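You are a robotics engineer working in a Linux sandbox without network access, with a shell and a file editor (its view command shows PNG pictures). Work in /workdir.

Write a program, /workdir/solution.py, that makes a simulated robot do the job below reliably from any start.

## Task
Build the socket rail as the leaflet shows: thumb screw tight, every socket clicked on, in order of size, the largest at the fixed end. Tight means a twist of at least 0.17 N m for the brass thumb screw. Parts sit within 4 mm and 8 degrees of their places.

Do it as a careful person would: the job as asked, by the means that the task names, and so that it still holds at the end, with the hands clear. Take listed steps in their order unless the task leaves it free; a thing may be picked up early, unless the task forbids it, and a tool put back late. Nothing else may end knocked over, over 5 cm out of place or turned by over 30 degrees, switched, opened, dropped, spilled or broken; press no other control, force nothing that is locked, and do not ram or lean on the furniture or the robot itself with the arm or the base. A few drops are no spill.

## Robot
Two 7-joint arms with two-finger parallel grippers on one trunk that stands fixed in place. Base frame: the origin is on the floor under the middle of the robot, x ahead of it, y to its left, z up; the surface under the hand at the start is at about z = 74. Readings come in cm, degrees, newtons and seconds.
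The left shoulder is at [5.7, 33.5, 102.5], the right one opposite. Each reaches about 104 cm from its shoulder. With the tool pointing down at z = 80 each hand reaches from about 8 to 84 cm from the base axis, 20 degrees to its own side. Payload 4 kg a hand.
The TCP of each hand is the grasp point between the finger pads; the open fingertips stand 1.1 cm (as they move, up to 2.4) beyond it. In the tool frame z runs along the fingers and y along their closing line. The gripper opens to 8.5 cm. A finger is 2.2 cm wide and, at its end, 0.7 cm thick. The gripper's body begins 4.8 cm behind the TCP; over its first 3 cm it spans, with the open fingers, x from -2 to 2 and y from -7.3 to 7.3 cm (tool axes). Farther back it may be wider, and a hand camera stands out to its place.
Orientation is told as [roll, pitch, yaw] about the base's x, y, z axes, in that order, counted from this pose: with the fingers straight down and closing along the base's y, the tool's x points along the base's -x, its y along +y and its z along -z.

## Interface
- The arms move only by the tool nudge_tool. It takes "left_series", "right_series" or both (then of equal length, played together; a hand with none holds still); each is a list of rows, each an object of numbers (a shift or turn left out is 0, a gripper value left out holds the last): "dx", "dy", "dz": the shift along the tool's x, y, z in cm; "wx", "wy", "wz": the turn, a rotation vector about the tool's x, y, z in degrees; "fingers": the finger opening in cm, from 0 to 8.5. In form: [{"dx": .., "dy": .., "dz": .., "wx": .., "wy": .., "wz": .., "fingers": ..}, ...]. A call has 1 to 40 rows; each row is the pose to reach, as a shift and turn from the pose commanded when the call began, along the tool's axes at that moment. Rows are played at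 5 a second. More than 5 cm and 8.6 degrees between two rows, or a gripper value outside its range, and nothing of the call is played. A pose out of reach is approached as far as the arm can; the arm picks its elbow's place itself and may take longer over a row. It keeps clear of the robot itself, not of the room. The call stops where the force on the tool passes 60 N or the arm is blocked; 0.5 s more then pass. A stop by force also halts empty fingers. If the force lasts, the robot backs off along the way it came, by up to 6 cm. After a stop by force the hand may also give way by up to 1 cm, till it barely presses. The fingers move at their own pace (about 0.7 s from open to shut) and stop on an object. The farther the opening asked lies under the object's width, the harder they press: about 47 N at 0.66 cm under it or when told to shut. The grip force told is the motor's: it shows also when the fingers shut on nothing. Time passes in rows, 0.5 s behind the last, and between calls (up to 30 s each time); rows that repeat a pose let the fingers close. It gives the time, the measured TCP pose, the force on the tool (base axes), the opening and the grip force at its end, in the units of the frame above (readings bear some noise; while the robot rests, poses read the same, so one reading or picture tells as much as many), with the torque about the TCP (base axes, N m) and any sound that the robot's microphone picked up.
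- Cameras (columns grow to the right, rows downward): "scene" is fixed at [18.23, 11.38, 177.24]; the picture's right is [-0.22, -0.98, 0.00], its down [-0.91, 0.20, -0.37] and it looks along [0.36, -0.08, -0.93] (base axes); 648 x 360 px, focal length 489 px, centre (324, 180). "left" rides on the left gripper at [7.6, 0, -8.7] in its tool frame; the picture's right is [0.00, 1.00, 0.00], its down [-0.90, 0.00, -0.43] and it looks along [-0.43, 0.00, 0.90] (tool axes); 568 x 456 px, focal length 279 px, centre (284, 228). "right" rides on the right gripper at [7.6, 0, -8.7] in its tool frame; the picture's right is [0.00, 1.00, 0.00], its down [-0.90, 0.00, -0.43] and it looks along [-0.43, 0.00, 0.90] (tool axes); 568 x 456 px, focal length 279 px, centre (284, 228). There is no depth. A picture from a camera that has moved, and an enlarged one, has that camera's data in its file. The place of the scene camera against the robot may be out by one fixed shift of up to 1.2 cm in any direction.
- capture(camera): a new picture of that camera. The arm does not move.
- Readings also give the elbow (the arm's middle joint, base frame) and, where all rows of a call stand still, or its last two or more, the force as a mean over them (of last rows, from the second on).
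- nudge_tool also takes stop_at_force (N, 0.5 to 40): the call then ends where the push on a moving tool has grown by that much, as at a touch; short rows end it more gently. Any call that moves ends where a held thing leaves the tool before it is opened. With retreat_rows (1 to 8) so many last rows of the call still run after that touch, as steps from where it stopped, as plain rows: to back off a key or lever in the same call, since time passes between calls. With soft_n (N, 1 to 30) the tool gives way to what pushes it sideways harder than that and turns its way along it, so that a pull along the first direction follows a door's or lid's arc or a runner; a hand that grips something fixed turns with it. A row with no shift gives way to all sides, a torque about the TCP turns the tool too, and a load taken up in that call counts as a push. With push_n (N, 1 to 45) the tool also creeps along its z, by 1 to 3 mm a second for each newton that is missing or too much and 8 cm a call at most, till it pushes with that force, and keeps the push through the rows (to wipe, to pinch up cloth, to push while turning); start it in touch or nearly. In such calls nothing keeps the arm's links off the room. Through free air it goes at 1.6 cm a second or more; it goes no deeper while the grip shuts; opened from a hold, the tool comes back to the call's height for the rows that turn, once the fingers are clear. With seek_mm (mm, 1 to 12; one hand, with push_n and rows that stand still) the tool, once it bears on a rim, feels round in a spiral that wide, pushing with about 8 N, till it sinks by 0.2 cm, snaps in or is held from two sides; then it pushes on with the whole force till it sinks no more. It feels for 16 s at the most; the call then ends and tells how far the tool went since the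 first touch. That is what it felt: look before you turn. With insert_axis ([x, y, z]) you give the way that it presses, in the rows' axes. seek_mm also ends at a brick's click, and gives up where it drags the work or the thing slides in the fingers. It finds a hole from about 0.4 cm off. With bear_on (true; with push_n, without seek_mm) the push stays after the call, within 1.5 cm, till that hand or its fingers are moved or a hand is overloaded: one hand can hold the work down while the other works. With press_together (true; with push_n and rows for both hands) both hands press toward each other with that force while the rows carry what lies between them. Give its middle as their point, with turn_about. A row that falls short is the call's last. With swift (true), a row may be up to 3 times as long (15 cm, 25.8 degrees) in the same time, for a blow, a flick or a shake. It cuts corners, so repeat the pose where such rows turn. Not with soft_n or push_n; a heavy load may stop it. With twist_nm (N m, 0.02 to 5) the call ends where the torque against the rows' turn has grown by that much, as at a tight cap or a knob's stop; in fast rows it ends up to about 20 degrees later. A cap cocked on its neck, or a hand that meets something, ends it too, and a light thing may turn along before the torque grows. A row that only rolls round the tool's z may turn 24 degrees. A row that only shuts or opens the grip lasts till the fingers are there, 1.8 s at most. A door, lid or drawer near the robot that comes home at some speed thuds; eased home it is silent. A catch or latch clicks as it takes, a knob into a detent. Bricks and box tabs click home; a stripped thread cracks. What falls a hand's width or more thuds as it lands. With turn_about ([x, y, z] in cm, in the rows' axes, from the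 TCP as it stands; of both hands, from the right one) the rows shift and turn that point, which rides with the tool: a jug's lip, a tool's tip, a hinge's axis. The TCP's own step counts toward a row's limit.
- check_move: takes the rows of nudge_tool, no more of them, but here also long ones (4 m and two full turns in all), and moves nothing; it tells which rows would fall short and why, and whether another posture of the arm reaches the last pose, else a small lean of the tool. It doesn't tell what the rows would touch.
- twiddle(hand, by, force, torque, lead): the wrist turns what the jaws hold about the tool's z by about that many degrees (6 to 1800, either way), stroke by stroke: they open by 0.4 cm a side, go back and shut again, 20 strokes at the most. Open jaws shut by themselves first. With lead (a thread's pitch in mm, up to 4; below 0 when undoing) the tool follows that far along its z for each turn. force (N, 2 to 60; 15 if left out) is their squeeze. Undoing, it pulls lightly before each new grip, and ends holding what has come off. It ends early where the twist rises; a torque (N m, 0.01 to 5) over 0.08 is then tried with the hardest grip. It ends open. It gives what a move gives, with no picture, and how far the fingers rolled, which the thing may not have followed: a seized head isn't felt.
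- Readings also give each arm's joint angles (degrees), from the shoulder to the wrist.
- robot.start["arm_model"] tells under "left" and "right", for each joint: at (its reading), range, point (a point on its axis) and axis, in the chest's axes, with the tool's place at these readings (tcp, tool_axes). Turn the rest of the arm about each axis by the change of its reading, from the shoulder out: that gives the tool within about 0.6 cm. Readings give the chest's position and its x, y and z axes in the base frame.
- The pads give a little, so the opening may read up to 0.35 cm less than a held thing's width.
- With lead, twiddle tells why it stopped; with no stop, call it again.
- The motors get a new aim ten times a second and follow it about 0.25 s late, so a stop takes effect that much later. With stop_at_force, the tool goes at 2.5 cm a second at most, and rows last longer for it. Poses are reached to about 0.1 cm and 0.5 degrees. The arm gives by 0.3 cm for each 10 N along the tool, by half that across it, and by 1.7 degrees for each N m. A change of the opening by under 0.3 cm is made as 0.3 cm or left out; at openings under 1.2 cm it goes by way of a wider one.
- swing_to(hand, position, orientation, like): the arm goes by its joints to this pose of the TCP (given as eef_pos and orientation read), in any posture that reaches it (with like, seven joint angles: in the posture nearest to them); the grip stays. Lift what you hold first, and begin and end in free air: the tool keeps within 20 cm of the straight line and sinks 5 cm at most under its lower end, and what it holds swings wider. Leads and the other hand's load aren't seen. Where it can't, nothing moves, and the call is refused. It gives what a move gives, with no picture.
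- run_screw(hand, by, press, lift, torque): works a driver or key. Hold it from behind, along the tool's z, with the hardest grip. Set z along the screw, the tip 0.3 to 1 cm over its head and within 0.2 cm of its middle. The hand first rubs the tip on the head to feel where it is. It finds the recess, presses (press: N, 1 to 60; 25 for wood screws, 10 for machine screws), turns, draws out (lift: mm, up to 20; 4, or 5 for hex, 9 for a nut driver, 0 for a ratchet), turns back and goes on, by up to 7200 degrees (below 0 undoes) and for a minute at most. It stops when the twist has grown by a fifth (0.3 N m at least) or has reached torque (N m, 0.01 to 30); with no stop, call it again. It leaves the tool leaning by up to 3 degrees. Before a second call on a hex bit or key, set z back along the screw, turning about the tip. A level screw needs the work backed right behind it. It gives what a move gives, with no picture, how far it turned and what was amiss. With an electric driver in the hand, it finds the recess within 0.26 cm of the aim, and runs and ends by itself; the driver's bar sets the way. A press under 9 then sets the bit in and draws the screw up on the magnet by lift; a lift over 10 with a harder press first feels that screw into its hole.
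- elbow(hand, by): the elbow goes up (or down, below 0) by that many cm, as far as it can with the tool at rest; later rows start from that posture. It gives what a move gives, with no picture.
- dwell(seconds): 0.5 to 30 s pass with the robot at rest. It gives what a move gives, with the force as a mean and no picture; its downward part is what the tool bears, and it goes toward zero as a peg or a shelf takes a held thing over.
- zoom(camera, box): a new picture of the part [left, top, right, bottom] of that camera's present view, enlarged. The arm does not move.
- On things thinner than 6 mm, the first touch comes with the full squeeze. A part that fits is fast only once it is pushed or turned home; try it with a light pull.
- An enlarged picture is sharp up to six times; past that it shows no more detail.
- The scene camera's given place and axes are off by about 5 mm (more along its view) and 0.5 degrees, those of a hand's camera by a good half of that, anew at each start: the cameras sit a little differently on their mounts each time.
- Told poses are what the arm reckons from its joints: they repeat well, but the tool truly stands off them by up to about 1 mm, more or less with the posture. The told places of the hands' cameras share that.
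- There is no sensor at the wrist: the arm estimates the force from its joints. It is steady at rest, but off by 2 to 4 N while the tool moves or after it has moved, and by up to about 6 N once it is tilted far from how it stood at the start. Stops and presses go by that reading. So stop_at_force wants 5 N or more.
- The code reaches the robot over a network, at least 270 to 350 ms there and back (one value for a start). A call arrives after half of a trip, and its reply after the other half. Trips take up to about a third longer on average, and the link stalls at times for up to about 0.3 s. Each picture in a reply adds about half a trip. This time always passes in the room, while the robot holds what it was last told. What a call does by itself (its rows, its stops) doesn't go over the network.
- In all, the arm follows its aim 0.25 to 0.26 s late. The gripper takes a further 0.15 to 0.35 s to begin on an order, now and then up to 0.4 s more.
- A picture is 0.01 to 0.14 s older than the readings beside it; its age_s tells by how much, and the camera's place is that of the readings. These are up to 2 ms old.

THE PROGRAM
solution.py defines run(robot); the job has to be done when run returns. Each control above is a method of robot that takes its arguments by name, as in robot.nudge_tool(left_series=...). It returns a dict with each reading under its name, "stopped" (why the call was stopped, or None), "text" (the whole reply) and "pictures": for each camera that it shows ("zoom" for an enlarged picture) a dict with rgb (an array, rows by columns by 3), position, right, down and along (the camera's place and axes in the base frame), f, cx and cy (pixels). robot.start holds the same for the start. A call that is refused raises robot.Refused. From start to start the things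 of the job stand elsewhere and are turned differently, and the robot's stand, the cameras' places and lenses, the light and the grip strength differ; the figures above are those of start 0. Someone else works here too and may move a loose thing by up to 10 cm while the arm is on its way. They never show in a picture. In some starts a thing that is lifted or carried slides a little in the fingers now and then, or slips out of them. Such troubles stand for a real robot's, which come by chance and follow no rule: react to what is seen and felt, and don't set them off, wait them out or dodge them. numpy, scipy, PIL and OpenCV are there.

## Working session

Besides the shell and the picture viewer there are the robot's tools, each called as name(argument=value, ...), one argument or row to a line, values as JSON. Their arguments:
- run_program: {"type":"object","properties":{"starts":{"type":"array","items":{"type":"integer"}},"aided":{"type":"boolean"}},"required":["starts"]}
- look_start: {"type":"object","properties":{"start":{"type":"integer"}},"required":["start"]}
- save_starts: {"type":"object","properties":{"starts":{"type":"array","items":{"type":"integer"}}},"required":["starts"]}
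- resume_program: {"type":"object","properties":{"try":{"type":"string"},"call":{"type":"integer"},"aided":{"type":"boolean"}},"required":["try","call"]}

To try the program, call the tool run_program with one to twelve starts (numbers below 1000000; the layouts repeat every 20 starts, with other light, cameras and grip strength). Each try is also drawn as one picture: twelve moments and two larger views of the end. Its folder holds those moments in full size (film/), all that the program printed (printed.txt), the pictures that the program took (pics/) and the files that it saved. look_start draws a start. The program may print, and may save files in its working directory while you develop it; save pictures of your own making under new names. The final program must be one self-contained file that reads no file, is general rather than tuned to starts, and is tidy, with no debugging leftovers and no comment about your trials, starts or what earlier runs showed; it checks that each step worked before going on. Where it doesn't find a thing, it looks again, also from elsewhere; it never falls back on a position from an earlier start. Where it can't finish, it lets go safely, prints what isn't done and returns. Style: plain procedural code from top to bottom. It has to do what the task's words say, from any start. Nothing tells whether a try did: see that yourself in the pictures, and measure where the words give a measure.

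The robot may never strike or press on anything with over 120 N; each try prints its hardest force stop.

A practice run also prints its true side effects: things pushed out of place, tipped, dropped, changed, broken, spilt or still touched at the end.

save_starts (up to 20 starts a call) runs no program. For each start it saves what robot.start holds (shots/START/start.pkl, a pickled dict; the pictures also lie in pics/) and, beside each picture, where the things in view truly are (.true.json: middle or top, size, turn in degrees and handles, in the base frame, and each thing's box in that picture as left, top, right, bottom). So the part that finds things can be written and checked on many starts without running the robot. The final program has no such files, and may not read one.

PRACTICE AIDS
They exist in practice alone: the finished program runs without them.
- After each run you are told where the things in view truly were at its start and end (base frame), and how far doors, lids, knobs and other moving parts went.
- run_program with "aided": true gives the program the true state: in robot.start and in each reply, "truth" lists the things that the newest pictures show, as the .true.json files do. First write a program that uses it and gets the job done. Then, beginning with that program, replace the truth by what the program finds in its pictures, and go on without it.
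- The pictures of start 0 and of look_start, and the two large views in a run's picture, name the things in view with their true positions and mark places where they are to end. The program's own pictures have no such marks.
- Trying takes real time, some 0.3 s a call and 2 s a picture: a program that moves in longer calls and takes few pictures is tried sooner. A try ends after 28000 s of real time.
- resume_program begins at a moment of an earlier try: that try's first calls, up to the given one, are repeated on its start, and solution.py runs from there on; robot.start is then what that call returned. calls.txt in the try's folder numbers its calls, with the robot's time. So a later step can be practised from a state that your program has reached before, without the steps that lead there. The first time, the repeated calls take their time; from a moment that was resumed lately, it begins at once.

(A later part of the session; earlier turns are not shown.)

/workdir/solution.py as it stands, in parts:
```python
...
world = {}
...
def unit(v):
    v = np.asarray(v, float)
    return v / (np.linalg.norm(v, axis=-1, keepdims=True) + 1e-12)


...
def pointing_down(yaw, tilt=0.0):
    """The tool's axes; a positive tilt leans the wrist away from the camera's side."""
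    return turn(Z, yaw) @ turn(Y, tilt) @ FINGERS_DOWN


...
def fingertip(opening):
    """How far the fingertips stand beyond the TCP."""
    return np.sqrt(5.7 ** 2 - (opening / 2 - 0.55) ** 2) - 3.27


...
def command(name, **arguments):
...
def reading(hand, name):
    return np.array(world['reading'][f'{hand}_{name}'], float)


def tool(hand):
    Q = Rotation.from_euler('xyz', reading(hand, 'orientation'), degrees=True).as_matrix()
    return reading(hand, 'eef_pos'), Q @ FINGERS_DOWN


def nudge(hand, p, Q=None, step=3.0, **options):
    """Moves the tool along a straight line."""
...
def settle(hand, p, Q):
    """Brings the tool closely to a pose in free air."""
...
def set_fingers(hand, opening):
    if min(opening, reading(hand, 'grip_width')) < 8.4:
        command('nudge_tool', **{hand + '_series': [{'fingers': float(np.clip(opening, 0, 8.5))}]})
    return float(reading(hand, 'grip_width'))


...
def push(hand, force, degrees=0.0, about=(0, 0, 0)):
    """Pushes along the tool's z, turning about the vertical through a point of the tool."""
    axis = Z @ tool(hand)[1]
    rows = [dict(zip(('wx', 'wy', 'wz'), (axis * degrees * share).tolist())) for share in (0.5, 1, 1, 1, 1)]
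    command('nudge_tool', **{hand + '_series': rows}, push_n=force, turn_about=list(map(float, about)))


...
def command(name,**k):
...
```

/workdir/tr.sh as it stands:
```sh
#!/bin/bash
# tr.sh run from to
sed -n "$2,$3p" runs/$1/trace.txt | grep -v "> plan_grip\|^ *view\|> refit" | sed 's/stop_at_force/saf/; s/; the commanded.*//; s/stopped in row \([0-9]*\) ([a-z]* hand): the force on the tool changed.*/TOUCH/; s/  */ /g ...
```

```bash
cd /workdir && a=$(grep -n "15 does not show" runs/014_start39/trace.txt | head -1 | cut -d: -f1); ./tr.sh 014_start39 $((a-36)) $((a)) 200; for s in 22 24 25 39; do echo $s; grep "snap" runs/014_start$s/trace.txt | sed 's/.*push_n.: \([0-9]*\).*F \(\[[^]]*\]\).*/\1 \2/' | tr '\n' ' '; echo; grep -c press_rim runs/014_start$s/trace.txt; done
```

```text
 #864 l {'push_n': 8} [54.14 0. 83.11] [-0.3 -0.4 74.2] F [1.7 -0.8 6.6] Mz 0.0 w 2.49
 #865 l {'push_n': 8} [54.15 0.03 83.13] [-0.3 -0.2 80.5] F [0.7 -0.5 6.7] Mz 0.04 w 2.49
 #866 l {'push_n': 8} [54.14 0.04 83.13] [-0.3 -0.1 86.1] F [0.5 -0.5 7.] Mz 0.15 w 2.49
 #867 l {'push_n': 8} [54.13 0.04 83.13] [-0.4 0. 92.3] F [2.1 -0.5 7.4] Mz -0.02 w 2.49
 #868 l {'push_n': 8} [54.14 0.04 83.13] [-0.2 0.1 98.1] F [1.6 -0.3 7.4] Mz 0.01 w 2.49
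 #869 l {'push_n': 8} [54.13 0.01 83.12] [-0.3 -0.2 104.4] F [1.7 0.1 7.6] Mz -0.05 w 2.49
 #870 l {'push_n': 8} [54.13 0.02 83.11] [-0.2 -0.1 110.4] F [2.5 -0.9 6.4] Mz -0.06 w 2.49
 #871 l {'push_n': 8} [54.1 0. 83.09] [-0.5 -0.1 116.4] F [2.8 -1.5 5.8] Mz 0.05 w 2.49
 #872 l {'push_n': 8} [54.13 -0.02 83.06] [-0.3 -0.1 122.3] F [-0.1 0.1 7.5] Mz 0.06 w 2.49
 #873 l {'push_n': 8} [54.17 0.01 83.01] [-0.3 -0.1 128.4] F [2.5 -1.7 6.2] Mz 0.09 w 2.49
 #874 l {'push_n': 8} [54.08 0.1 82.76] [-0.2 0.1 134.3] F [2. 0. 6.7] Mz 0.05 w 2.49
 #875 l {'push_n': 10} [54.1 0.04 82.67] [-0.2 -0.2 131.4] F [2.1 0.8 9.7] Mz 0.06 w 2.49
 #876 l {'push_n': 20} [54.17 0.02 82.38] [-0.3 -0.1 131.4] F [-1.4 0.5 18.9] Mz 0.12 w 2.49
 #877 l {'push_n': 30} [54.37 -0.18 82.07] [-0.2 0.5 131.5] F [-1.1 2.3 26.] Mz 0.1 w 2.49
 #878 l {'push_n': 38} [54.42 -0.26 81.26] [-0.2 0.7 131.5] F [-2.1 1.6 34.3] Mz 0.14 w 2.49
 #879 l {'push_n': 45} [54.43 -0.28 81.24] [-0.3 0.8 131.6] F [-5.3 3.9 43.6] Mz 0.19 w 2.49
 #880 l [54.42 -0.28 81.24] [-0.3 0.8 131.5] F [1. -0.7 23.1] Mz 0.16 w 2.49
 #881 l [54.42 -0.25 81.25] [-0.3 0.7 131.5] F [1.8 0.2 0.5] Mz 0.0 w 3.07
 #882 l {'saf': 20} [54.07 0.02 86.09] [-0.5 -0.2 131.5] F [1.7 -0.5 -0.9] Mz -0.06 w 3.07
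 > press_rim #882 left <socket 15 [54.19 0.05 79.02] t0 m0.79/0.37 left w2.49 o3.8 c-0.3> [54.19 0.05 77.12] 90.18045022531673
 #883 l [54.06 0.02 86.1] [-0.5 -0.2 131.5] F [1.6 -0.4 -0.8] Mz -0.06 w 1.59
 #884 l {'saf': 10} [54.24 0.09 84.87] [0.1 -0.1 89.8] F [2.2 -0.7 0.9] Mz 0.02 w 1.59
 #885 l {'saf': 15} [54.11 -0.09 84.89] [0.1 -0.1 90.4] F [1.5 -0.8 0.9] Mz 0.06 w 1.59
 #886 l {'saf': 15} [54.26 0.12 84.78] [0.1 -0.1 90.5] F [1.5 -1.3 0.2] Mz 0.01 w 1.59
 #887 l {'saf': 8} [54.23 0.01 83.78] [-0.1 0.1 89.9] F [0.2 1.2 6.6] Mz 0.11 w 1.59
 #888 l {'push_n': 20} [54.28 -0.03 83.74] [-0.2 0.6 89.9] F [-2.8 4.6 20.2] Mz 0.09 w 1.65
 #889 l {'push_n': 30} [54.31 -0.07 83.71] [-0.1 0.8 89.8] F [-6.2 6.4 30.7] Mz 0.07 w 1.68
 #890 l {'push_n': 38} [54.31 -0.07 83.51] [0.3 0.8 89.5] F [-7.2 6.3 33.2] Mz 0.1 w 2.29
 #891 l {'push_n': 45} [54.3 -0.14 83.34] [0.4 0.4 90.] F [1.7 -0.3 0.4] Mz 0.09 w 1.59 heard: snap stopped in row 3 (left hand): the held thing left the tool
 #892 l [54.29 -0.1 83.42] [0.2 0.5 90.] F [1.3 -0.4 0.7] Mz 0.1 w 1.59
 #893 l [54.2 0.06 89.43] [0.1 0. 90.] F [2.5 0.8 0.1] Mz -0.13 w 1.59
 > confirm #893 left <socket 15 [54.19 0.05 79.02] t0 m0.79/0.37 left w2.49 o3.8 c-0.3> [54.19 0.05 77.12]
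 #894 l [54.22 0.03 89.39] [0.1 -0.1 90.] F [1.7 -0.1 -0.2] Mz -0.16 w 8.53
 = None None
 !! the socket 15 does not show at its place
22
20 [-2.2  0.5 14.7] 38 [-8.8  1.7 30.2] 38 [-6.9  2.7 32.9] 38 [-9.7  4.7 33.4] 30 [-6.   5.1 22.5] 30 [-4.8  2.3 22.5] 38 [-8.7 -5.8 38.2] 38 [-6.8  0.3 23.6] 
2
24
38 [-4.8  0.3 28.7] 30 [-7.6  0.9 25.9] 30 [-5.5  2.3 23.9] 38 [-6.1  2.4 28.3] 38 [-7.7  4.1 27.2] 45 [-9.6  5.2 40.6] 30 [-5.7  3.1 24.3] 20 [-2.1  0.5 14.8] 
0
25
38 [-6.9 -0.8 28.2] 38 [-11.5   2.6  36.2] 30 [-6.7  1.5 25.8] 30 [-6.5  3.9 25.4] 30 [-8.4  1.7 25.2] 38 [-10.5   5.3  34.6] 30 [-7.8  2.3 25.4] 38 [-9.6 -2.8 34.1] 
2
39
38 [-6.3  1.2 31.1]   #631 nudge l  [54.35 15.02 80.27] [ -0.3   0.2 125. ] F [ 0.9 -1.4  8.9] Mz 0.05 w 3.19 heard: snap 30 [-5.3  3.  26.3] 30 [-5.7  3.  26.8] 30 [-5.1  3.5 25. ] 45 [ 1.7 -0.3  0.4] 
1
```

```bash
cd /workdir && python3 - <<'E'
import re
for s in (22,24,25,39):
    L=open(f'runs/014_start{s}/trace.txt').read().split('\n'); out=[]
    for l in L:
        if l.startswith('> mount_socket'):
            if out: print(' '.join(out))
            out=[f'{s} s{l.split()[-1]}:']; z0=None
        m=re.search(r"push_n': (\d+)\} \[(.*?)\] \[(.*?)\] F \[(.*?)\].* w ([\d.]+)",l)
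        if m and out:
            f=int(m[1]); p=list(map(float,m[2].split())); F=list(map(float,m[4].split()))
            if z0 is None: z0=p
            if f>8: out.append(f"{f}:{p[2]-z0[2]:.2f}({p[0]-z0[0]:.1f},{p[1]-z0[1]:.1f})F{F[2]:.0f}"+('*' if 'snap' in l else ''))
        elif 'snap' in l: out.append('SNAP')
        if 'press_rim' in l: out.append('\n      RIM')
    print(' '.join(out))
E
sed -n '/#62[4-9] /p;/#63[0-3] /p' runs/014_start39/trace.txt | cut -c1-160
```

```text
22 s24: 10:-0.70(-0.1,0.1)F8 20:-1.25(-0.0,0.1)F15*
22 s22: 10:-0.23(-0.0,-0.0)F8 20:-0.54(-0.0,-0.0)F18 30:-1.09(-0.0,-0.2)F25 38:-2.03(0.0,-0.1)F30*
22 s21: 10:-0.45(-0.1,0.0)F8 20:-0.75(-0.0,-0.1)F18 30:-1.17(0.0,-0.2)F26 38:-2.18(0.1,-0.3)F33*
22 s19: 10:-0.50(0.1,-0.1)F9 20:-0.84(0.1,-0.1)F18 30:-1.47(0.1,-0.2)F24 38:-2.12(0.1,-0.2)F36 
      RIM 20:0.39(0.1,-0.0)F21 30:0.35(0.2,-0.0)F30 38:-0.02(0.1,-0.0)F33*
22 s17: 10:-0.34(-0.0,0.0)F9 20:-0.54(-0.0,-0.0)F19 30:-1.41(-0.0,-0.0)F22*
22 s15: 10:-0.69(0.1,-0.0)F8 20:-0.89(0.1,-0.1)F18 30:-1.75(0.1,-0.1)F22*
22 s13: 10:-0.35(-0.1,0.1)F9 20:-0.65(0.0,0.1)F18 30:-1.29(0.1,0.3)F24 38:-1.88(0.2,0.4)F37 
      RIM 20:0.65(0.1,0.1)F21 30:0.58(0.1,0.1)F29 38:0.14(0.1,0.1)F38*
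22 s10: 10:-0.25(-0.0,0.1)F9 20:-0.61(-0.0,0.1)F18 30:-1.32(0.0,0.2)F25 38:-2.94(0.0,0.2)F24*
24 s24: 10:-0.37(-0.0,-0.0)F7 20:-0.71(-0.0,-0.0)F18 30:-0.97(0.0,-0.1)F27 38:-2.09(0.0,-0.0)F29*
24 s22: 10:-0.53(0.1,-0.1)F8 20:-0.87(0.2,-0.1)F16 30:-1.45(0.2,-0.1)F26*
24 s21: 10:-0.57(0.1,0.1)F9 20:-0.88(0.0,0.1)F15 30:-1.59(0.1,0.1)F24*
24 s19:
24 s19: 10:-0.55(0.0,-0.1)F9 20:-0.87(0.0,-0.1)F19 30:-1.14(0.1,-0.2)F27 38:-2.39(0.1,-0.2)F28*
24 s17: 10:-0.46(-0.0,0.0)F8 20:-0.82(-0.0,0.0)F18 30:-1.14(0.0,-0.0)F27 38:-2.45(0.0,-0.1)F27*
24 s15: 10:-0.45(-0.0,-0.1)F10 20:-0.48(0.0,-0.1)F19 30:-1.14(0.0,-0.2)F26 38:-1.87(0.0,-0.2)F36 45:-2.32(0.0,-0.2)F41*
24 s13: 10:-0.78(-0.0,-0.1)F10 20:-0.97(-0.0,-0.1)F18 30:-1.77(-0.1,-0.2)F24*
24 s10: 10:-0.78(-0.0,-0.1)F9 20:-1.29(0.0,-0.2)F15*
24 s10:
24 s10:
24 s10:
24 s10:
24 s10:
25 s24: 10:-0.58(0.0,-0.1)F8 20:-0.81(0.1,-0.1)F17 30:-1.04(0.1,-0.1)F26 38:-2.17(0.1,-0.2)F28*
25 s22: 10:-0.41(-0.0,0.0)F9 20:-0.69(-0.0,0.0)F19 30:-0.90(-0.0,0.0)F26 38:-2.05(-0.0,-0.0)F25 
      RIM 20:0.43(-0.1,-0.1)F20 30:0.39(-0.1,-0.2)F30 38:0.03(-0.1,-0.2)F36*
25 s21: 10:-0.65(-0.2,-0.1)F6 20:-0.94(-0.1,-0.1)F18 30:-1.55(-0.1,-0.2)F26*
25 s19: 10:-0.60(0.0,-0.0)F7 20:-0.97(0.0,-0.0)F17 30:-1.58(0.1,-0.1)F25*
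25 s17:
25 s17: 10:-0.45(0.0,-0.2)F9 20:-0.84(0.0,-0.3)F17 30:-1.49(0.0,-0.3)F25*
25 s15: 10:-0.63(0.0,-0.3)F9 20:-0.99(0.0,-0.3)F17 30:-1.58(0.1,-0.5)F24 38:-2.11(0.1,-0.5)F36 
      RIM 20:0.43(0.0,-0.4)F20 30:0.42(0.0,-0.4)F31 38:0.05(-0.0,-0.3)F35*
25 s13: 10:-0.51(0.0,-0.4)F9 20:-0.85(0.1,-0.4)F18 30:-1.62(0.1,-0.4)F25*
25 s10: 10:-0.51(0.1,0.1)F9 20:-0.83(0.1,0.1)F19 30:-1.53(0.1,0.3)F24 38:-2.50(0.1,0.3)F34*
25 s10:
25 s10:
25 s10:
25 s10:
39 s24: 10:-0.63(-0.1,-0.0)F6 20:-0.79(-0.0,-0.0)F18 30:-1.04(0.0,-0.1)F25 38:-2.00(0.0,-0.1)F31*
39 s22: 10:-0.26(-0.1,0.0)F9 20:-0.38(0.0,-0.0)F18 30:-0.76(0.2,-0.3)F26 38:-1.71(0.2,-0.2)F32 45:-2.04(0.2,-0.2)F42 SNAP
39 s21: 10:-0.23(0.0,0.0)F9 20:-0.37(0.0,0.0)F18 30:-0.90(0.0,0.0)F26*
39 s19: 10:-0.66(-0.0,-0.1)F6 20:-0.85(0.0,-0.1)F20 30:-1.39(0.0,-0.2)F27*
39 s17: 10:-0.38(-0.0,0.0)F9 20:-0.40(-0.0,0.0)F19 30:-1.29(-0.0,-0.0)F25*
39 s15:
39 s15:
39 s15: 10:-0.34(-0.1,-0.0)F10 20:-0.63(-0.0,-0.0)F19 30:-0.94(0.2,-0.2)F26 38:-1.75(0.2,-0.3)F34 45:-1.77(0.2,-0.3)F44 
      RIM 20:0.73(0.1,-0.1)F20 30:0.70(0.1,-0.1)F31 38:0.50(0.1,-0.1)F33 45:0.33(0.1,-0.2)F0*
39 s15:
39 s15:
39 s15:
39 s15:
39 s15:
  #624 nudge l {'push_n': 8} [54.24 15.17 83.05] [ -0.1  -0.2 122.2] F [0.5 0.6 7.5] Mz -0.06 w 3.19
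  #625 nudge l {'push_n': 8} [54.18 15.21 82.82] [ -0.2   0.1 128.1] F [ 1.5 -0.2  5. ] Mz 0.15 w 3.19
  #626 nudge l {'push_n': 10} [54.13 15.22 82.78] [ -0.2   0.1 125.4] F [ 0.2 -1.5  8.7] Mz 0.3 w 3.19
  #627 nudge l {'push_n': 20} [54.22 15.16 82.66] [ -0.2   0.2 125.5] F [-1.7 -0.7 18. ] Mz 0.32 w 3.19
  #628 nudge l {'push_n': 30} [54.42 14.92 82.28] [ -0.2   0.8 125.4] F [-2.3 -2.  25.9] Mz 0.33 w 3.19
  #629 nudge l {'push_n': 38} [54.38 14.96 81.33] [ -0.3   0.9 125.5] F [-2.6 -1.3 32. ] Mz 0.27 w 3.19
  #630 nudge l {'push_n': 45} [54.39 14.98 81.  ] [ -0.4   1.  125.4] F [-6.8  0.1 41.7] Mz 0.17 w 3.19
  #631 nudge l  [54.35 15.02 80.27] [ -0.3   0.2 125. ] F [ 0.9 -1.4  8.9] Mz 0.05 w 3.19 heard: snap
  #632 nudge l  [54.34 15.03 80.27] [ -0.3   0.2 125. ] F [ 1.   0.4 -0.5] Mz 0.04 w 3.77
  #633 nudge l {'stop_at_force': 20} [54.15 15.26 86.13] [ -0.2  -0.3 125. ] F [ 2.6 -1.1 -1.2] Mz -0.15 w 3.77
 > confirm #633 left <socket 22 [54.25 15.16 79.02] t0 m0.87/0.24 left w3.19 o4.5 c-0.3> [54.25 15.16 77.12]
```

```bash
cd /workdir && cat > e20.py <<'E'

def run(robot):
    world.clear()
    st=robot.start
    world.update(robot=robot, reading=st, rail=None, parts=[], mounted=[], held=None, refused=[], clicked=False)
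    np.set_printoptions(precision=2,suppress=True)
    hand='left'
    def show(t): print(t,reading(hand,'eef_pos'),reading(hand,'orientation'),'F',reading(hand,'ft_force'),'M',reading(hand,'moment'),'w',reading(hand,'grip_width'),world['clicked'])
    show('start')
    push(hand,8,2); show('fw')
    seat=np.array([54.19,0.05,77.12]); W=2.48
    nudge(hand, tool(hand)[0] + 0.25 * Z)
    set_fingers(hand,W+.5); nudge(hand,tool(hand)[0]+3*Z,stop_at_force=20)
    opening=W-1.15; top,Q=seat+(3.8+fingertip(opening))*Z,pointing_down(90)
    set_fingers(hand,opening); nudge(hand,top+1.5*Z,Q,stop_at_force=10); settle(hand,top+1.5*Z,Q); show('over'); print(top)
    nudge(hand,top,Q,step=.3,stop_at_force=8); show('touch')
    inward=unit(np.array([5.7,33.5,0])-top*[1,1,0]); load=max(0,reading(hand,'ft_force')[2])
    for force in (10,15,20,25,30,35,40,45):
        if world['clicked']: break
        d=(K*(force-load)*inward)@tool(hand)[1]; load=force
        command('nudge_tool',left_series=[dict(dx=d[0]*s,dy=d[1]*s) for s in (.5,1,1,1,1)],push_n=force); show(force)
    nudge(hand,top+6*Z,Q); show('up')
K=0.011
E
cat src/p[0-9]*.py e20.py > solution.py; sed -n 872,876p runs/014_start39/calls.txt; wc -l runs/014_start39/calls.txt; grep -c SETBACK runs/014_start39/trace.txt
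```

```text
872 2014.2 s nudge_tool
873 2016.0 s nudge_tool
874 2017.9 s nudge_tool
875 2019.7 s nudge_tool
876 2021.5 s nudge_tool
1274 runs/014_start39/calls.txt
2
```

```bash
cd /workdir && ls && wc -l src/* && cat e20.py && cat exp.sh
```

```text
bak
dev.py
e1.py
e2.py
e20.py
e3.py
e4.py
e5.py
e6.py
e7.py
e8.py
e9.py
e_fix1.py
e_fix2.py
e_fix3.py
e_fix4.py
e_fix5.py
ed.py
exp.sh
lg.py
m1.png
m2.png
m3.png
mont.py
o.png
pics
runs
sc0.png
sc10.png
shots
shp.py
solution.py
src
start0
t1.py
t10.py
t11.py
t12.py
t13.py
t14.py
t15.py
t16.py
t17.py
t18.py
t19.py
t2.py
t20.py
t21.py
t22.py
t23.py
t24.py
t25.py
t26.py
t27.py
t28.py
t3.py
t4.py
t5.py
t6.py
t7.py
t8.py
t9.py
tmp.pkl
tr.sh
   52 src/base0.py
   49 src/kin0.py
  124 src/p01_geom.py
  121 src/p02_shapes.py
  125 src/p03_arm.py
  114 src/p04_view.py
  100 src/p05_fit.py
  180 src/p06_find.py
  164 src/p07_move.py
  152 src/p08_look.py
  177 src/p09_plan.py
  122 src/p10_carry.py
  222 src/p11_mount.py
   61 src/p12_run.py
   60 src/x_log.py
 1823 total

def run(robot):
    world.clear()
    st=robot.start
    world.update(robot=robot, reading=st, rail=None, parts=[], mounted=[], held=None, refused=[], clicked=False)
    np.set_printoptions(precision=2,suppress=True)
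    hand='left'
    def show(t): print(t,reading(hand,'eef_pos'),reading(hand,'orientation'),'F',reading(hand,'ft_force'),'M',reading(hand,'moment'),'w',reading(hand,'grip_width'),world['clicked'])
    show('start')
    push(hand,8,2); show('fw')
    seat=np.array([54.19,0.05,77.12]); W=2.48
    nudge(hand, tool(hand)[0] + 0.25 * Z)
    set_fingers(hand,W+.5); nudge(hand,tool(hand)[0]+3*Z,stop_at_force=20)
    opening=W-1.15; top,Q=seat+(3.8+fingertip(opening))*Z,pointing_down(90)
    set_fingers(hand,opening); nudge(hand,top+1.5*Z,Q,stop_at_force=10); settle(hand,top+1.5*Z,Q); show('over'); print(top)
    nudge(hand,top,Q,step=.3,stop_at_force=8); show('touch')
    inward=unit(np.array([5.7,33.5,0])-top*[1,1,0]); load=max(0,reading(hand,'ft_force')[2])
    for force in (10,15,20,25,30,35,40,45):
        if world['clicked']: break
        d=(K*(force-load)*inward)@tool(hand)[1]; load=force
        command('nudge_tool',left_series=[dict(dx=d[0]*s,dy=d[1]*s) for s in (.5,1,1,1,1)],push_n=force); show(force)
    nudge(hand,top+6*Z,Q); show('up')
K=0.011
#!/bin/bash
cat src/p[0-9]*.py src/x_log.py $@ > solution.py
```

```bash
cd /workdir && cat src/p01* src/p02* src/p03* src/p04*
```

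```text
"""Builds the socket rail: eight clips, the stop, the thumb screw, then the sockets by size.

Lengths are in cm, angles in degrees. A pose is a place p and a matrix Q whose columns are
the axes of the tool or part, both in the base frame.
"""
from collections import Counter
from functools import lru_cache

import cv2
import numpy as np
from scipy import ndimage
from scipy.spatial import ConvexHull
from scipy.spatial.transform import Rotation

X, Y, Z = np.eye(3)
FINGERS_DOWN = np.diag([-1.0, 1.0, -1.0])
HANDS = ('left', 'right')
SIDE = {'left': 1, 'right': -1}
world = {}


class Setback(Exception):
    """A step did not work out."""


# ---------------------------------------------------------------- geometry

def unit(v):
    v = np.asarray(v, float)
    return v / (np.linalg.norm(v, axis=-1, keepdims=True) + 1e-12)


def turn(axis, degrees=1.0):
    """The rotation by so many degrees for each unit of the axis' length."""
    return Rotation.from_rotvec(np.asarray(axis, float) * degrees, degrees=True).as_matrix()


def turn_of(Q):
    return Rotation.from_matrix(Q).as_rotvec(degrees=True)


def angle(a, b):
    return float(np.degrees(np.arccos(np.clip(unit(a) @ unit(b), -1, 1))))


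def heading(v):
    return float(np.degrees(np.arctan2(v[1], v[0])))


def distance(a, b):
    return float(np.linalg.norm(a - b))


def wrap(degrees, period=360):
    return (degrees + period / 2) % period - period / 2


def frame(z, y):
    """Axes with the given z, and y as near to the given one as can be."""
    z = unit(z)
    x = unit(np.cross(y, z))
    return np.stack([x, np.cross(z, x), z], 1)


def pointing_down(yaw, tilt=0.0):
    """The tool's axes; a positive tilt leans the wrist away from the camera's side."""
    return turn(Z, yaw) @ turn(Y, tilt) @ FINGERS_DOWN


def block(xs, ys, zs):
    return np.array([[x, y, z] for x in xs for y in ys for z in zs], float)


def slab(length, width, corner, zs):
    """The corners of a centred box whose upright edges are cut off."""
    a, b = length / 2, width / 2
    return np.vstack([block((-a, a), (corner - b, b - corner), zs),
                      block((corner - a, a - corner), (-b, b), zs)])


def ring(radius, z, sides=40):
    a = np.arange(sides) * 2 * np.pi / sides
    return np.stack([radius * np.cos(a), radius * np.sin(a), np.full(sides, float(z))], 1)


def lathe(*profile):
    return np.vstack([ring(radius, z) for radius, z in profile])


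def depth_in(planes, points):
    """How far each point lies inside a union of convex pieces; negative outside."""
    return -(points @ planes[..., :3].transpose(0, 2, 1) + planes[:, None, :, 3]).max(2).min(0)


def make_shape(pieces, marks=(), spacing=0.12):
    """A union of convex pieces, with points along its edges and along marked loops."""
    planes, lines = [], []
    for piece in pieces:
        hull = ConvexHull(piece)
        normals = hull.equations[:, :3]
        planes.append(hull.equations[np.unique(hull.equations.round(4), axis=0, return_index=True)[1]])
        for i, others in enumerate(hull.neighbors):
            for j in others[others > i]:
                if normals[i] @ normals[j] < 0.9999:
                    a, b = piece[np.intersect1d(hull.simplices[i], hull.simplices[j])]
                    lines.append((a, b, normals[i], normals[j], normals[i] @ normals[j] < 0.88))
    for loop, normal in marks:
        lines += [(a, b, normal, normal, True) for a, b in zip(loop, np.roll(loop, 1, 0))]
    most = max(map(len, planes))
    planes = np.array([np.resize(p, (most, 4)) for p in planes])
    rows = []
    for a, b, n1, n2, sharp in lines:
        count = max(1, round(np.linalg.norm(b - a) / spacing))
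        rows += [np.r_[a + (b - a) * (k + 0.5) / count, unit(b - a), n1, n2, sharp] for k in range(count)]
    rows = np.array(rows)
    real = depth_in(planes, rows[:, :3]) < 0.005
    for n, other in ((rows[:, 6:9], rows[:, 9:12]), (rows[:, 9:12], rows[:, 6:9])):
        slant = other - n * (n * other).sum(1, keepdims=True)
        beyond = rows[:, :3] + 0.03 * unit(slant)
        seam = (depth_in(planes, beyond - 0.01 * n) > 0.005) & (depth_in(planes, beyond + 0.01 * n) < -0.005)
        real &= ~(seam & (np.linalg.norm(slant, axis=1) > 0.5))
    return {'pieces': pieces, 'planes': planes, 'edges': rows[real]}


# ---------------------------------------------------------------- the kit and its bench
# A part's origin is the middle of its underside, and its z points up when it is mounted.
# The rail's origin is its open end on the board, and its x points to the fixed end.

SOCKET_WIDTHS = np.array([3.5, 3.23, 3.085, 2.9, 2.665, 2.48, 2.35, 2.22])
STEPS = ['clip'] * 8 + ['stop', 'screw'] + [f'socket {size}' for size in (24, 22, 21, 19, 17, 15, 13, 10)]
COLOURS = {'clip': 'red', 'stop': 'dark', 'screw': 'brass', 'socket': 'dark'}
HEIGHTS = {'clip': 2.5, 'stop': 2.2, 'screw': 4.4, 'socket': 3.8}
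CLIP_LENGTH, PLATE_TOP, SOCKET_RADIUS = 3.8, 1.2, 1.4
RAIL_LENGTH, RAIL_FLOOR, THREAD_AT, THREAD_DEPTH = 33.4, 0.7, 1.45, 0.4
BOARD_THICKNESS, BOARD_HEIGHT = 1.2, 75.2


def runner(length):
    """Foot, neck and plate of a part that slides in the rail."""
    return [slab(min(length, 3.7), 2.48, 0.2, (0, 0.43)),
            slab(min(length, 3.75), 1.2, 0, (0.43, 0.83)), slab(length, 2.8, 0.24, (0.83, PLATE_TOP))]


STUD = np.vstack([slab(1.24, 1.24, 0, (PLATE_TOP, 2.32)), slab(0.92, 0.92, 0, (2.5,))])
SCREW_HEAD = [lathe((0.65, 2.6), (0.65, 3.2)), lathe((1.22, 3.2), (1.22, 4.29), (1.11, 4.4))]
CLIP, STOP = runner(CLIP_LENGTH) + [STUD], runner(2.7) + [slab(2.2, 2.4, 0, (PLATE_TOP, 2.2))]
STOP_HOLE = [(ring(0.385, 2.2, 20), Z)]
SHAPES = {
    'clip': make_shape(CLIP),
    'clip top': make_shape(CLIP[2:]),
    'stop': make_shape(STOP, STOP_HOLE),
    'stop top': make_shape(STOP[2:], STOP_HOLE),
    'screw': make_shape([lathe((0.23, 0), (0.29, 0.06), (0.29, 2.6))] + SCREW_HEAD),
    'screw head': make_shape(SCREW_HEAD),
    'socket': make_shape([lathe((SOCKET_RADIUS - 0.1, 0), (SOCKET_RADIUS, 0.1),
                                (SOCKET_RADIUS, 3.7), (SOCKET_RADIUS - 0.1, 3.8))]),
}

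LIPS = [np.array([[x, side * y, z] for z in (1.22, 1.43)
                  for x, y in ((0, 1.7), (RAIL_LENGTH, 1.7), (RAIL_LENGTH, 0.85), (0.5, 0.85), (0, 1.03))])
        for side in (1, -1)]
WALLS = [block((0, RAIL_LENGTH), (side * 1.7, side * 1.48), (RAIL_FLOOR, 1.22)) for side in (1, -1)]
PROFILE = [block((0, RAIL_LENGTH + 1.6), (-1.7, 1.7), (0, RAIL_FLOOR))] + WALLS + LIPS
END_CAP = block((RAIL_LENGTH, RAIL_LENGTH + 1.6), (-1.7, 1.7), (RAIL_FLOOR, 2.3))
LOADING_BLOCK = block((-6.2, -0.04), (-2.2, 2.2), (0, RAIL_FLOOR))
SHAPES['rail'] = make_shape(PROFILE + [END_CAP, LOADING_BLOCK],
                            [(ring(0.3, RAIL_FLOOR, 16) + THREAD_AT * X, Z)], spacing=0.25)

NEST = [block(xs, (side * 1.75, side * 2.85), (0, 1.0)) for xs in ((2.3, 5.6), (29.5, 32.8)) for side in (1, -1)]
NEST.append(block((35.0, 36.3), (-1.6, 1.6), (0, 1.0)))
HOLDER = block((-17.95, -14.95), (0.65, 3.65), (0, 1.3))
BOARD = block((-21.7, 49.9), (-23.2, 8.4), (-BOARD_THICKNESS, 0))
TABLE = block((-45.7, 74.3), (-43.8, 34.2), (-BOARD_THICKNESS - 1, -BOARD_THICKNESS))
LEAFLET = [block((-6.9, 35.5), (-23.6 - 0.2 * z, -40), (-BOARD_THICKNESS, z + 4)) for z in range(0, 25, 4)]
SIDE_WALL = block((74.5, 110), (-70, 70), (-BOARD_THICKNESS, 120))


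def fingertip(opening):
    """How far the fingertips stand beyond the TCP."""
    return np.sqrt(5.7 ** 2 - (opening / 2 - 0.55) ** 2) - 3.27


def gripper_pieces(opening):
    """The fingers and their linkage, in the tool's axes."""
    tip, y = fingertip(opening), opening / 2
    pieces = []
    for side in (1, -1):
        for sections in (((0.81, y, y + 0.66, tip), (1.1, y, y + 0.66, tip - 0.29)),
                         ((1.1, y, y + 0.66, tip - 0.29), (1.1, y, y + 0.66, tip - 3.75)),
                         ((0.75, y + 0.66, y + 1.22, tip - 0.6), (0.75, y + 0.66, y + 1.35, tip - 3.75)),
                         ((1.35, y, y + 1.4, tip - 3.5), (1.4, y, y + 2.9, tip - 4.6)),
                         ((1.7, y * 0.8, y + 2.9, tip - 4.6), (1.95, 0, 7.3, -7.3))):
            faces = [block((-x, x), (side * a, side * b), (z,)) for x, a, b, z in sections]
            pieces.append(np.stack(faces, 1).reshape(8, 3))
    return pieces + [block((-2, 2), (-3.7, 3.7), (-4.8, -10))]


WRIST_PIECES = [block((-2, 2), (-7.3, 7.3), (-7.3, -9.5)), block((-5.2, -2), (-1.5, 1.5), (-8.3, -12)),
                block((2, 9.6), (-1.6, 1.6), (-8.2, -11.6)), block((0, 8), (-4.5, 4.5), (-13.3, -16.7)),
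                block((-4.2, 4.2), (-4.2, 4.2), (-10, -28))]


def pad_shape(opening):
    a = np.linspace(0, np.pi / 2, 7)
    tip = fingertip(opening) - 0.01
    outline = [(side * (0.61 + 0.49 * np.cos(t)), tip - 0.49 + 0.49 * np.sin(t)) for side in (1, -1) for t in a]
    outline += [(side * 1.1, tip - 3.75) for side in (1, -1)]
    return make_shape([np.array([[x, side * (opening / 2 + y), z] for x, z in outline for y in (0, 0.66)])
                       for side in (1, -1)])


def stretched(part):
    return part['Q'] * [part.get('wide', 1), part.get('wide', 1), 1]


def placed(part, points):
    return np.asarray(points, float) @ stretched(part).T + part['p']


def pieces_of(part):
    return [placed(part, piece) for piece in part['shape']['pieces']]


def middle(part):
    return placed(part, Z * (3.6 if part['kind'] == 'screw' else HEIGHTS.get(part['kind'], 0) / 2))


def new_part(kind, centre, Q, wide=1.0):
    part = {'kind': kind, 'name': kind, 'colour': COLOURS[kind], 'shape': SHAPES[kind], 'p': 0, 'Q': Q, 'wide': wide}
    return dict(part, p=centre - middle(part))


def carried(part, p, Q):
    """A part that is given in the axes p, Q, in the base frame."""
    return dict(part, p=p + Q @ part['p'], Q=Q @ part['Q'])


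def relative(part, p, Q):
    return dict(part, p=(part['p'] - p) @ Q, Q=Q.T @ part['Q'])


def tilt_of(part):
    return angle(part['Q'][:, 2], Z)


# ---------------------------------------------------------------- the arms

def make_arm(start, hand):
    model = start['arm_model'][hand]
    chest, origin = np.array(start['chest axes'], float).T, np.array(start['chest position'])
    return {'at': np.array(model['at']), 'range': np.array(model['range']),
            'axis': unit(model['axis'] @ chest.T), 'point': model['point'] @ chest.T + origin,
            'tcp': chest @ model['tcp'] + origin, 'Q': turn(turn_of(chest @ np.array(model['tool_axes']).T))}


def forward(hand, q):
    """For rows of joint angles: the tool's poses, and the joints' places and axes."""
    arm = world['arms'][hand]
    change = np.atleast_2d(q) - arm['at']
    R, shift = np.tile(np.eye(3), (len(change), 1, 1)), 0
    places, axes = [], []
    for j in range(7):
        places.append(R @ arm['point'][j] + shift)
        axes.append(R @ arm['axis'][j])
        R = R @ turn(change[:, j, None] * arm['axis'][j])
        shift = places[-1] - R @ arm['point'][j]
    return R @ arm['tcp'] + shift, R @ arm['Q'], np.stack(places, 1), np.stack(axes, 1)


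def inverse(hand, p, Q, q):
    """Joint angles near q that reach the poses, and which of them are usable. With no Q, the wrist keeps its angles."""
    q, freedom = np.array(q, float), np.array([1, 1, 0, 1, 0, 0, 0] if Q is None else [1, 1, 0.05, 1, 1, 1, 1])
    size = 3 if Q is None else 6
    for _ in range(12):
        now, R, places, axes = forward(hand, q)
        error = np.c_[(p - now) / 30, np.radians(turn_of((R if Q is None else Q) @ R.transpose(0, 2, 1)))][:, :size]
        if np.abs(error).max() < 1e-4:
            break
        J = np.concatenate([np.cross(axes, now[:, None] - places) / 30, axes], 2)[..., :size] * freedom[:, None]
        step = (J @ np.linalg.solve(J.transpose(0, 2, 1) @ J + 1e-4 * np.eye(size), error[..., None]))[..., 0] * freedom
        q += np.degrees(step / np.maximum(1, np.abs(step).max(1, keepdims=True) / 0.4))
    low, high = world['arms'][hand]['range'].T
    return q, (np.abs(error).max(1) < 2e-3) & (q > low + 4).all(1) & (q < high - 4).all(1) & (q[:, 3] > 12)


def postures(hand, p, Q, swivel=0.0):
    """Elbow-up joint angles for the poses, the elbow swung inward by swivel, and which are usable."""
    tcp, upright, places, axes = (v[0] for v in forward(hand, np.zeros(7)))
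    upper, fore, tool_length = np.diff([places[1, 2], places[3, 2], places[5, 2], tcp[2]])
    wrist = p - tool_length * Q[:, :, 2] - places[1]
    span, along = np.minimum(np.linalg.norm(wrist, axis=1, keepdims=True), upper + fore - 0.1), unit(wrist)
    up = unit(Z - along[:, 2:] * along)
    swivel = np.radians(SIDE[hand] * swivel)
    foot = (upper ** 2 - fore ** 2 + span ** 2) / (2 * span)
    rise = np.sqrt(np.maximum(upper ** 2 - foot ** 2, 1e-4))
    z = unit(foot * along + rise * (np.cos(swivel) * up + np.sin(swivel) * np.cross(along, up)))
    forearm = unit(span * along - upper * z)
    y = unit(np.cross(z, forearm))
    shoulder = np.stack([np.cross(y, z), y, z], 2)
    bend = np.degrees(np.arccos(np.clip((z * forearm).sum(1), -1, 1)))
    rest = (shoulder @ turn(bend[:, None] * Y)).transpose(0, 2, 1) @ Q @ upright.T
    q = np.c_[Rotation.from_matrix(shoulder).as_euler('ZYZ', degrees=True), bend,
              Rotation.from_matrix(rest).as_euler('ZYZ', degrees=True)]
    for flipped, j in ((np.abs(q[:, 2]) > 90, 0), (np.abs(q[:, 4]) > 115, 4)):
        q[flipped, j:j + 3] = q[flipped, j:j + 3] * [1, -1, 1] + [180, 0, 180]
    q, usable = inverse(hand, p, Q, wrap(q * np.sign(axes.sum(1))))
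    return q, usable & (np.abs(q[:, 5]) > 12) & (np.abs(q[:, 5]) < 110) & (np.abs(q[:, 6]) < 165)


def command(name, **arguments):
    try:
        reply = getattr(world['robot'], name)(**arguments)
    except world['robot'].Refused as refusal:
        if 'like' in arguments:
            world['refused'].append(arguments['like'])
        raise Setback(f'{name} was refused: {refusal}')
    if 'left_eef_pos' in reply:
        world['reading'] = reply
    world['clicked'] |= 'snap' in reply['text']
    held = world['held']
    if held and name != 'dwell' and 'left the tool' in reply['text']:
        command('dwell', seconds=1)
    if held and reading(held['hand'], 'grip_width') < 0.3:
        world['place'] = np.r_[middle(carried(held, *tool(held['hand'])))[:2], BOARD_HEIGHT + 1.5]
        world['held'] = None
        raise Setback(f'the {held["name"]} slipped out of the fingers')
    return reply


def reading(hand, name):
    return np.array(world['reading'][f'{hand}_{name}'], float)


def tool(hand):
    Q = Rotation.from_euler('xyz', reading(hand, 'orientation'), degrees=True).as_matrix()
    return reading(hand, 'eef_pos'), Q @ FINGERS_DOWN


def nudge(hand, p, Q=None, step=3.0, **options):
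    """Moves the tool along a straight line."""
    here, axes = tool(hand)
    way = np.r_[(p - here) @ axes, np.zeros(3) if Q is None else turn_of(axes.T @ Q)]
    count = int(min(39, max(np.linalg.norm(way[:3]) / step, np.linalg.norm(way[3:]) / 7))) + 1
    rows = [dict(zip(('dx', 'dy', 'dz', 'wx', 'wy', 'wz'), (way * (k + 1) / count).tolist())) for k in range(count)]
    return command('nudge_tool', **{hand + '_series': rows}, **options)


def settle(hand, p, Q):
    """Brings the tool closely to a pose in free air."""
    for tolerance in (0.07, 0.1, 0.13):
        here, axes = tool(hand)
        if distance(p, here) > tolerance or np.linalg.norm(turn_of(axes.T @ Q)) > 0.8:
            nudge(hand, p, Q, stop_at_force=15)
    if distance(p, tool(hand)[0]) > 0.3:
        raise Setback('the hand did not reach its pose')


def set_fingers(hand, opening):
    if min(opening, reading(hand, 'grip_width')) < 8.4:
        command('nudge_tool', **{hand + '_series': [{'fingers': float(np.clip(opening, 0, 8.5))}]})
    return float(reading(hand, 'grip_width'))


def swing(hand, p, Q, q):
    orientation = Rotation.from_matrix(Q @ FINGERS_DOWN).as_euler('xyz', degrees=True)
    reply = command('swing_to', hand=hand, position=p.tolist(), orientation=orientation.tolist(), like=q.tolist())
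    if np.linalg.norm(p - tool(hand)[0]) > 1.0:
        raise Setback(f'the {hand} arm fell short: {reply["stopped"]}')


# ---------------------------------------------------------------- pictures

MOUNT = np.array([7.644, 0, -8.707])
MOUNT_AXES = unit([[0, 1, 0], [-0.903, 0, -0.43], [-0.43, 0, 0.903]])


def make_view(hand, picture):
    """A picture of a hand's camera, with the camera's pose corrected by its calibration."""
    told = turn(turn_of(np.array([picture['right'], picture['down'], picture['along']])))
    Q = told.T @ MOUNT_AXES
    p = picture['position'] - Q @ MOUNT
    pads = world['pads'][hand]
    view = {'rgb': picture['rgb'], 'f': picture['f'], 'centre': np.array([picture['cx'], picture['cy']]) - 0.5,
            'eye': p + Q @ pads['Q'].T @ (MOUNT - pads['p']), 'axes': MOUNT_AXES @ pads['Q'] @ Q.T, 'tool': (p, Q),
            'soft': cv2.GaussianBlur(picture['rgb'].astype(np.float32), (0, 0), 0.9), 'maps': {}}
    gripper = [piece @ Q.T + p for piece in gripper_pieces(reading(hand, 'grip_width'))]
    clear = ~silhouette(view, gripper[:3] + gripper[5:8], 0.06) & ~silhouette(view, gripper[3:5] + gripper[8:], 0.2)
    view['clear'] = np.pad(clear[3:-3, 3:-3], 3).astype(np.float32)
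    return view


def wide_view(hand):
    return make_view(hand, command('capture', camera=hand)['pictures'][hand])


def close_view(hand, place, radius):
    """An enlarged picture of what lies within radius of a place."""
    whole = world['robot'].start['pictures'][hand]
    size = np.array(whole['rgb'].shape[1::-1])
    p, Q = tool(hand)
    pixel, depth = project({'eye': p + Q @ MOUNT, 'axes': MOUNT_AXES @ Q.T, 'f': whole['f'],
                            'centre': np.array([whole['cx'], whole['cy']])}, place)
    half = size * np.clip(whole['f'] * radius / depth / size[1], 1 / 12, 1 / 2)
    pixel = np.clip(pixel, half, size - half)
    reply = command('zoom', camera=hand, box=np.r_[pixel - half, pixel + half].tolist())
    return make_view(hand, reply['pictures']['zoom'])


def project(view, points):
    """Pixels (column, row) and depths of points."""
    v = (points - view['eye']) @ view['axes'].T
    depth = np.maximum(v[..., 2], 0.5)
    return view['f'] * v[..., :2] / depth[..., None] + view['centre'], depth


def sample(image, pixels):
    """The image's values at pixels, zero outside it."""
    flat = np.asarray(pixels, np.float32).reshape(-1, 2)
    rows = np.pad(flat, ((0, 256 - len(flat) % 256), (0, 0))).reshape(-1, 256, 2)
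    values = cv2.remap(image, rows, None, cv2.INTER_LINEAR).reshape((-1,) + image.shape[2:])
    return values[:len(flat)].reshape(pixels.shape[:-1] + image.shape[2:])


def silhouette(view, pieces, margin=0.0):
    """The pixels that convex pieces cover, with a margin in cm."""
    image = np.zeros(view['rgb'].shape[:2], np.uint8)
    for piece in pieces:
        ahead = (piece - view['eye']) @ view['axes'][2] - 1.0
        crossings = [a + (b - a) * da / (da - db) for a, da in zip(piece[ahead < 0], ahead[ahead < 0])
                     for b, db in zip(piece[ahead > 0], ahead[ahead > 0])]
        if (ahead > 0).any():
            pixels, depth = project(view, np.vstack([piece[ahead > 0]] + crossings))
            outline = cv2.convexHull(np.round(pixels * 8).astype(np.int32))
            cv2.fillConvexPoly(image, outline, 1, shift=3)
            if margin:
                cv2.polylines(image, [outline], True, 1, 1 + int(2 * margin * view['f'] / depth.mean()), shift=3)
    return image > 0


def disc(radius):
    return cv2.getStructuringElement(cv2.MORPH_ELLIPSE, (2 * int(round(radius)) + 1,) * 2)


def brightness(view):
    """Each pixel's brightness as a share of the bench's around it."""
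    if 'brightness' not in view['maps']:
        level = view['soft'] @ np.float32([1.1, 0.4, -0.5])
        bench = np.percentile(level[view['clear'] > 0], 65)
        per_cm = view['f'] / max(8.0, view['eye'][2] - BOARD_HEIGHT)
        around = cv2.resize(np.where(view['clear'] > 0, np.minimum(level, bench), 0.8 * bench).astype(np.float32),
                            None, fx=1 / 8, fy=1 / 8, interpolation=cv2.INTER_AREA)
        around = cv2.blur(cv2.morphologyEx(around, cv2.MORPH_CLOSE, disc(per_cm * 3.5 / 8)), (5, 5))
        view['maps']['brightness'] = level / (1 + np.maximum(cv2.resize(around, level.shape[::-1]), 0.7 * bench))
    return view['maps']['brightness']


def colour_mask(view, colour):
    if colour not in view['maps']:
        r, g, b = view['soft'].transpose(2, 0, 1)
        masks = {'red': r - g - np.abs(g - b) > 0.2 * (r + 15), 'blue': b - r > 0.4 * (b + 20),
                 'brass': (g - b > 0.33 * (r + 15)) & (r > 0.9 * g)}
        plain = ~(masks['red'] | masks['blue'] | masks['brass'])
        coolness = (b + 5) / (r + 5)
        coolness /= np.percentile(coolness[plain & (view['clear'] > 0) & (brightness(view) > 0.7) & (coolness < 1.15)], 80)
        masks['dark'] = plain & (brightness(view) < np.interp(coolness, (0.95, 1.12), (0.3, 0.65)))
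        per_cm = view['f'] / max(8.0, view['eye'][2] - BOARD_HEIGHT)
        for name, mask in masks.items():
            mask = cv2.morphologyEx(cv2.medianBlur(mask.astype(np.uint8), 3), cv2.MORPH_CLOSE, disc(0.2 * per_cm))
            if name == 'dark':
                mask = cv2.morphologyEx(mask, cv2.MORPH_OPEN, disc(0.12 * per_cm))
            _, gaps, stats, _ = cv2.connectedComponentsWithStats(1 - mask, connectivity=4)
            view['maps'][name] = (mask > 0) | (stats[:, cv2.CC_STAT_AREA] < 1.2 * per_cm ** 2)[gaps]
    return view['maps'][colour]


def border_map(view, colour):
    """The distance in pixels to the border of a colour; negative inside."""
    if (colour, 'border') not in view['maps']:
        mask = colour_mask(view, colour).astype(np.uint8)
        outside, inside = (np.minimum(cv2.distanceTransform(m, cv2.DIST_L2, 5), 500) for m in (1 - mask, mask))
        view['maps'][colour, 'border'] = np.where(mask, 0.5 - inside, outside - 0.5).astype(np.float32)
    return view['maps'][colour, 'border']
```

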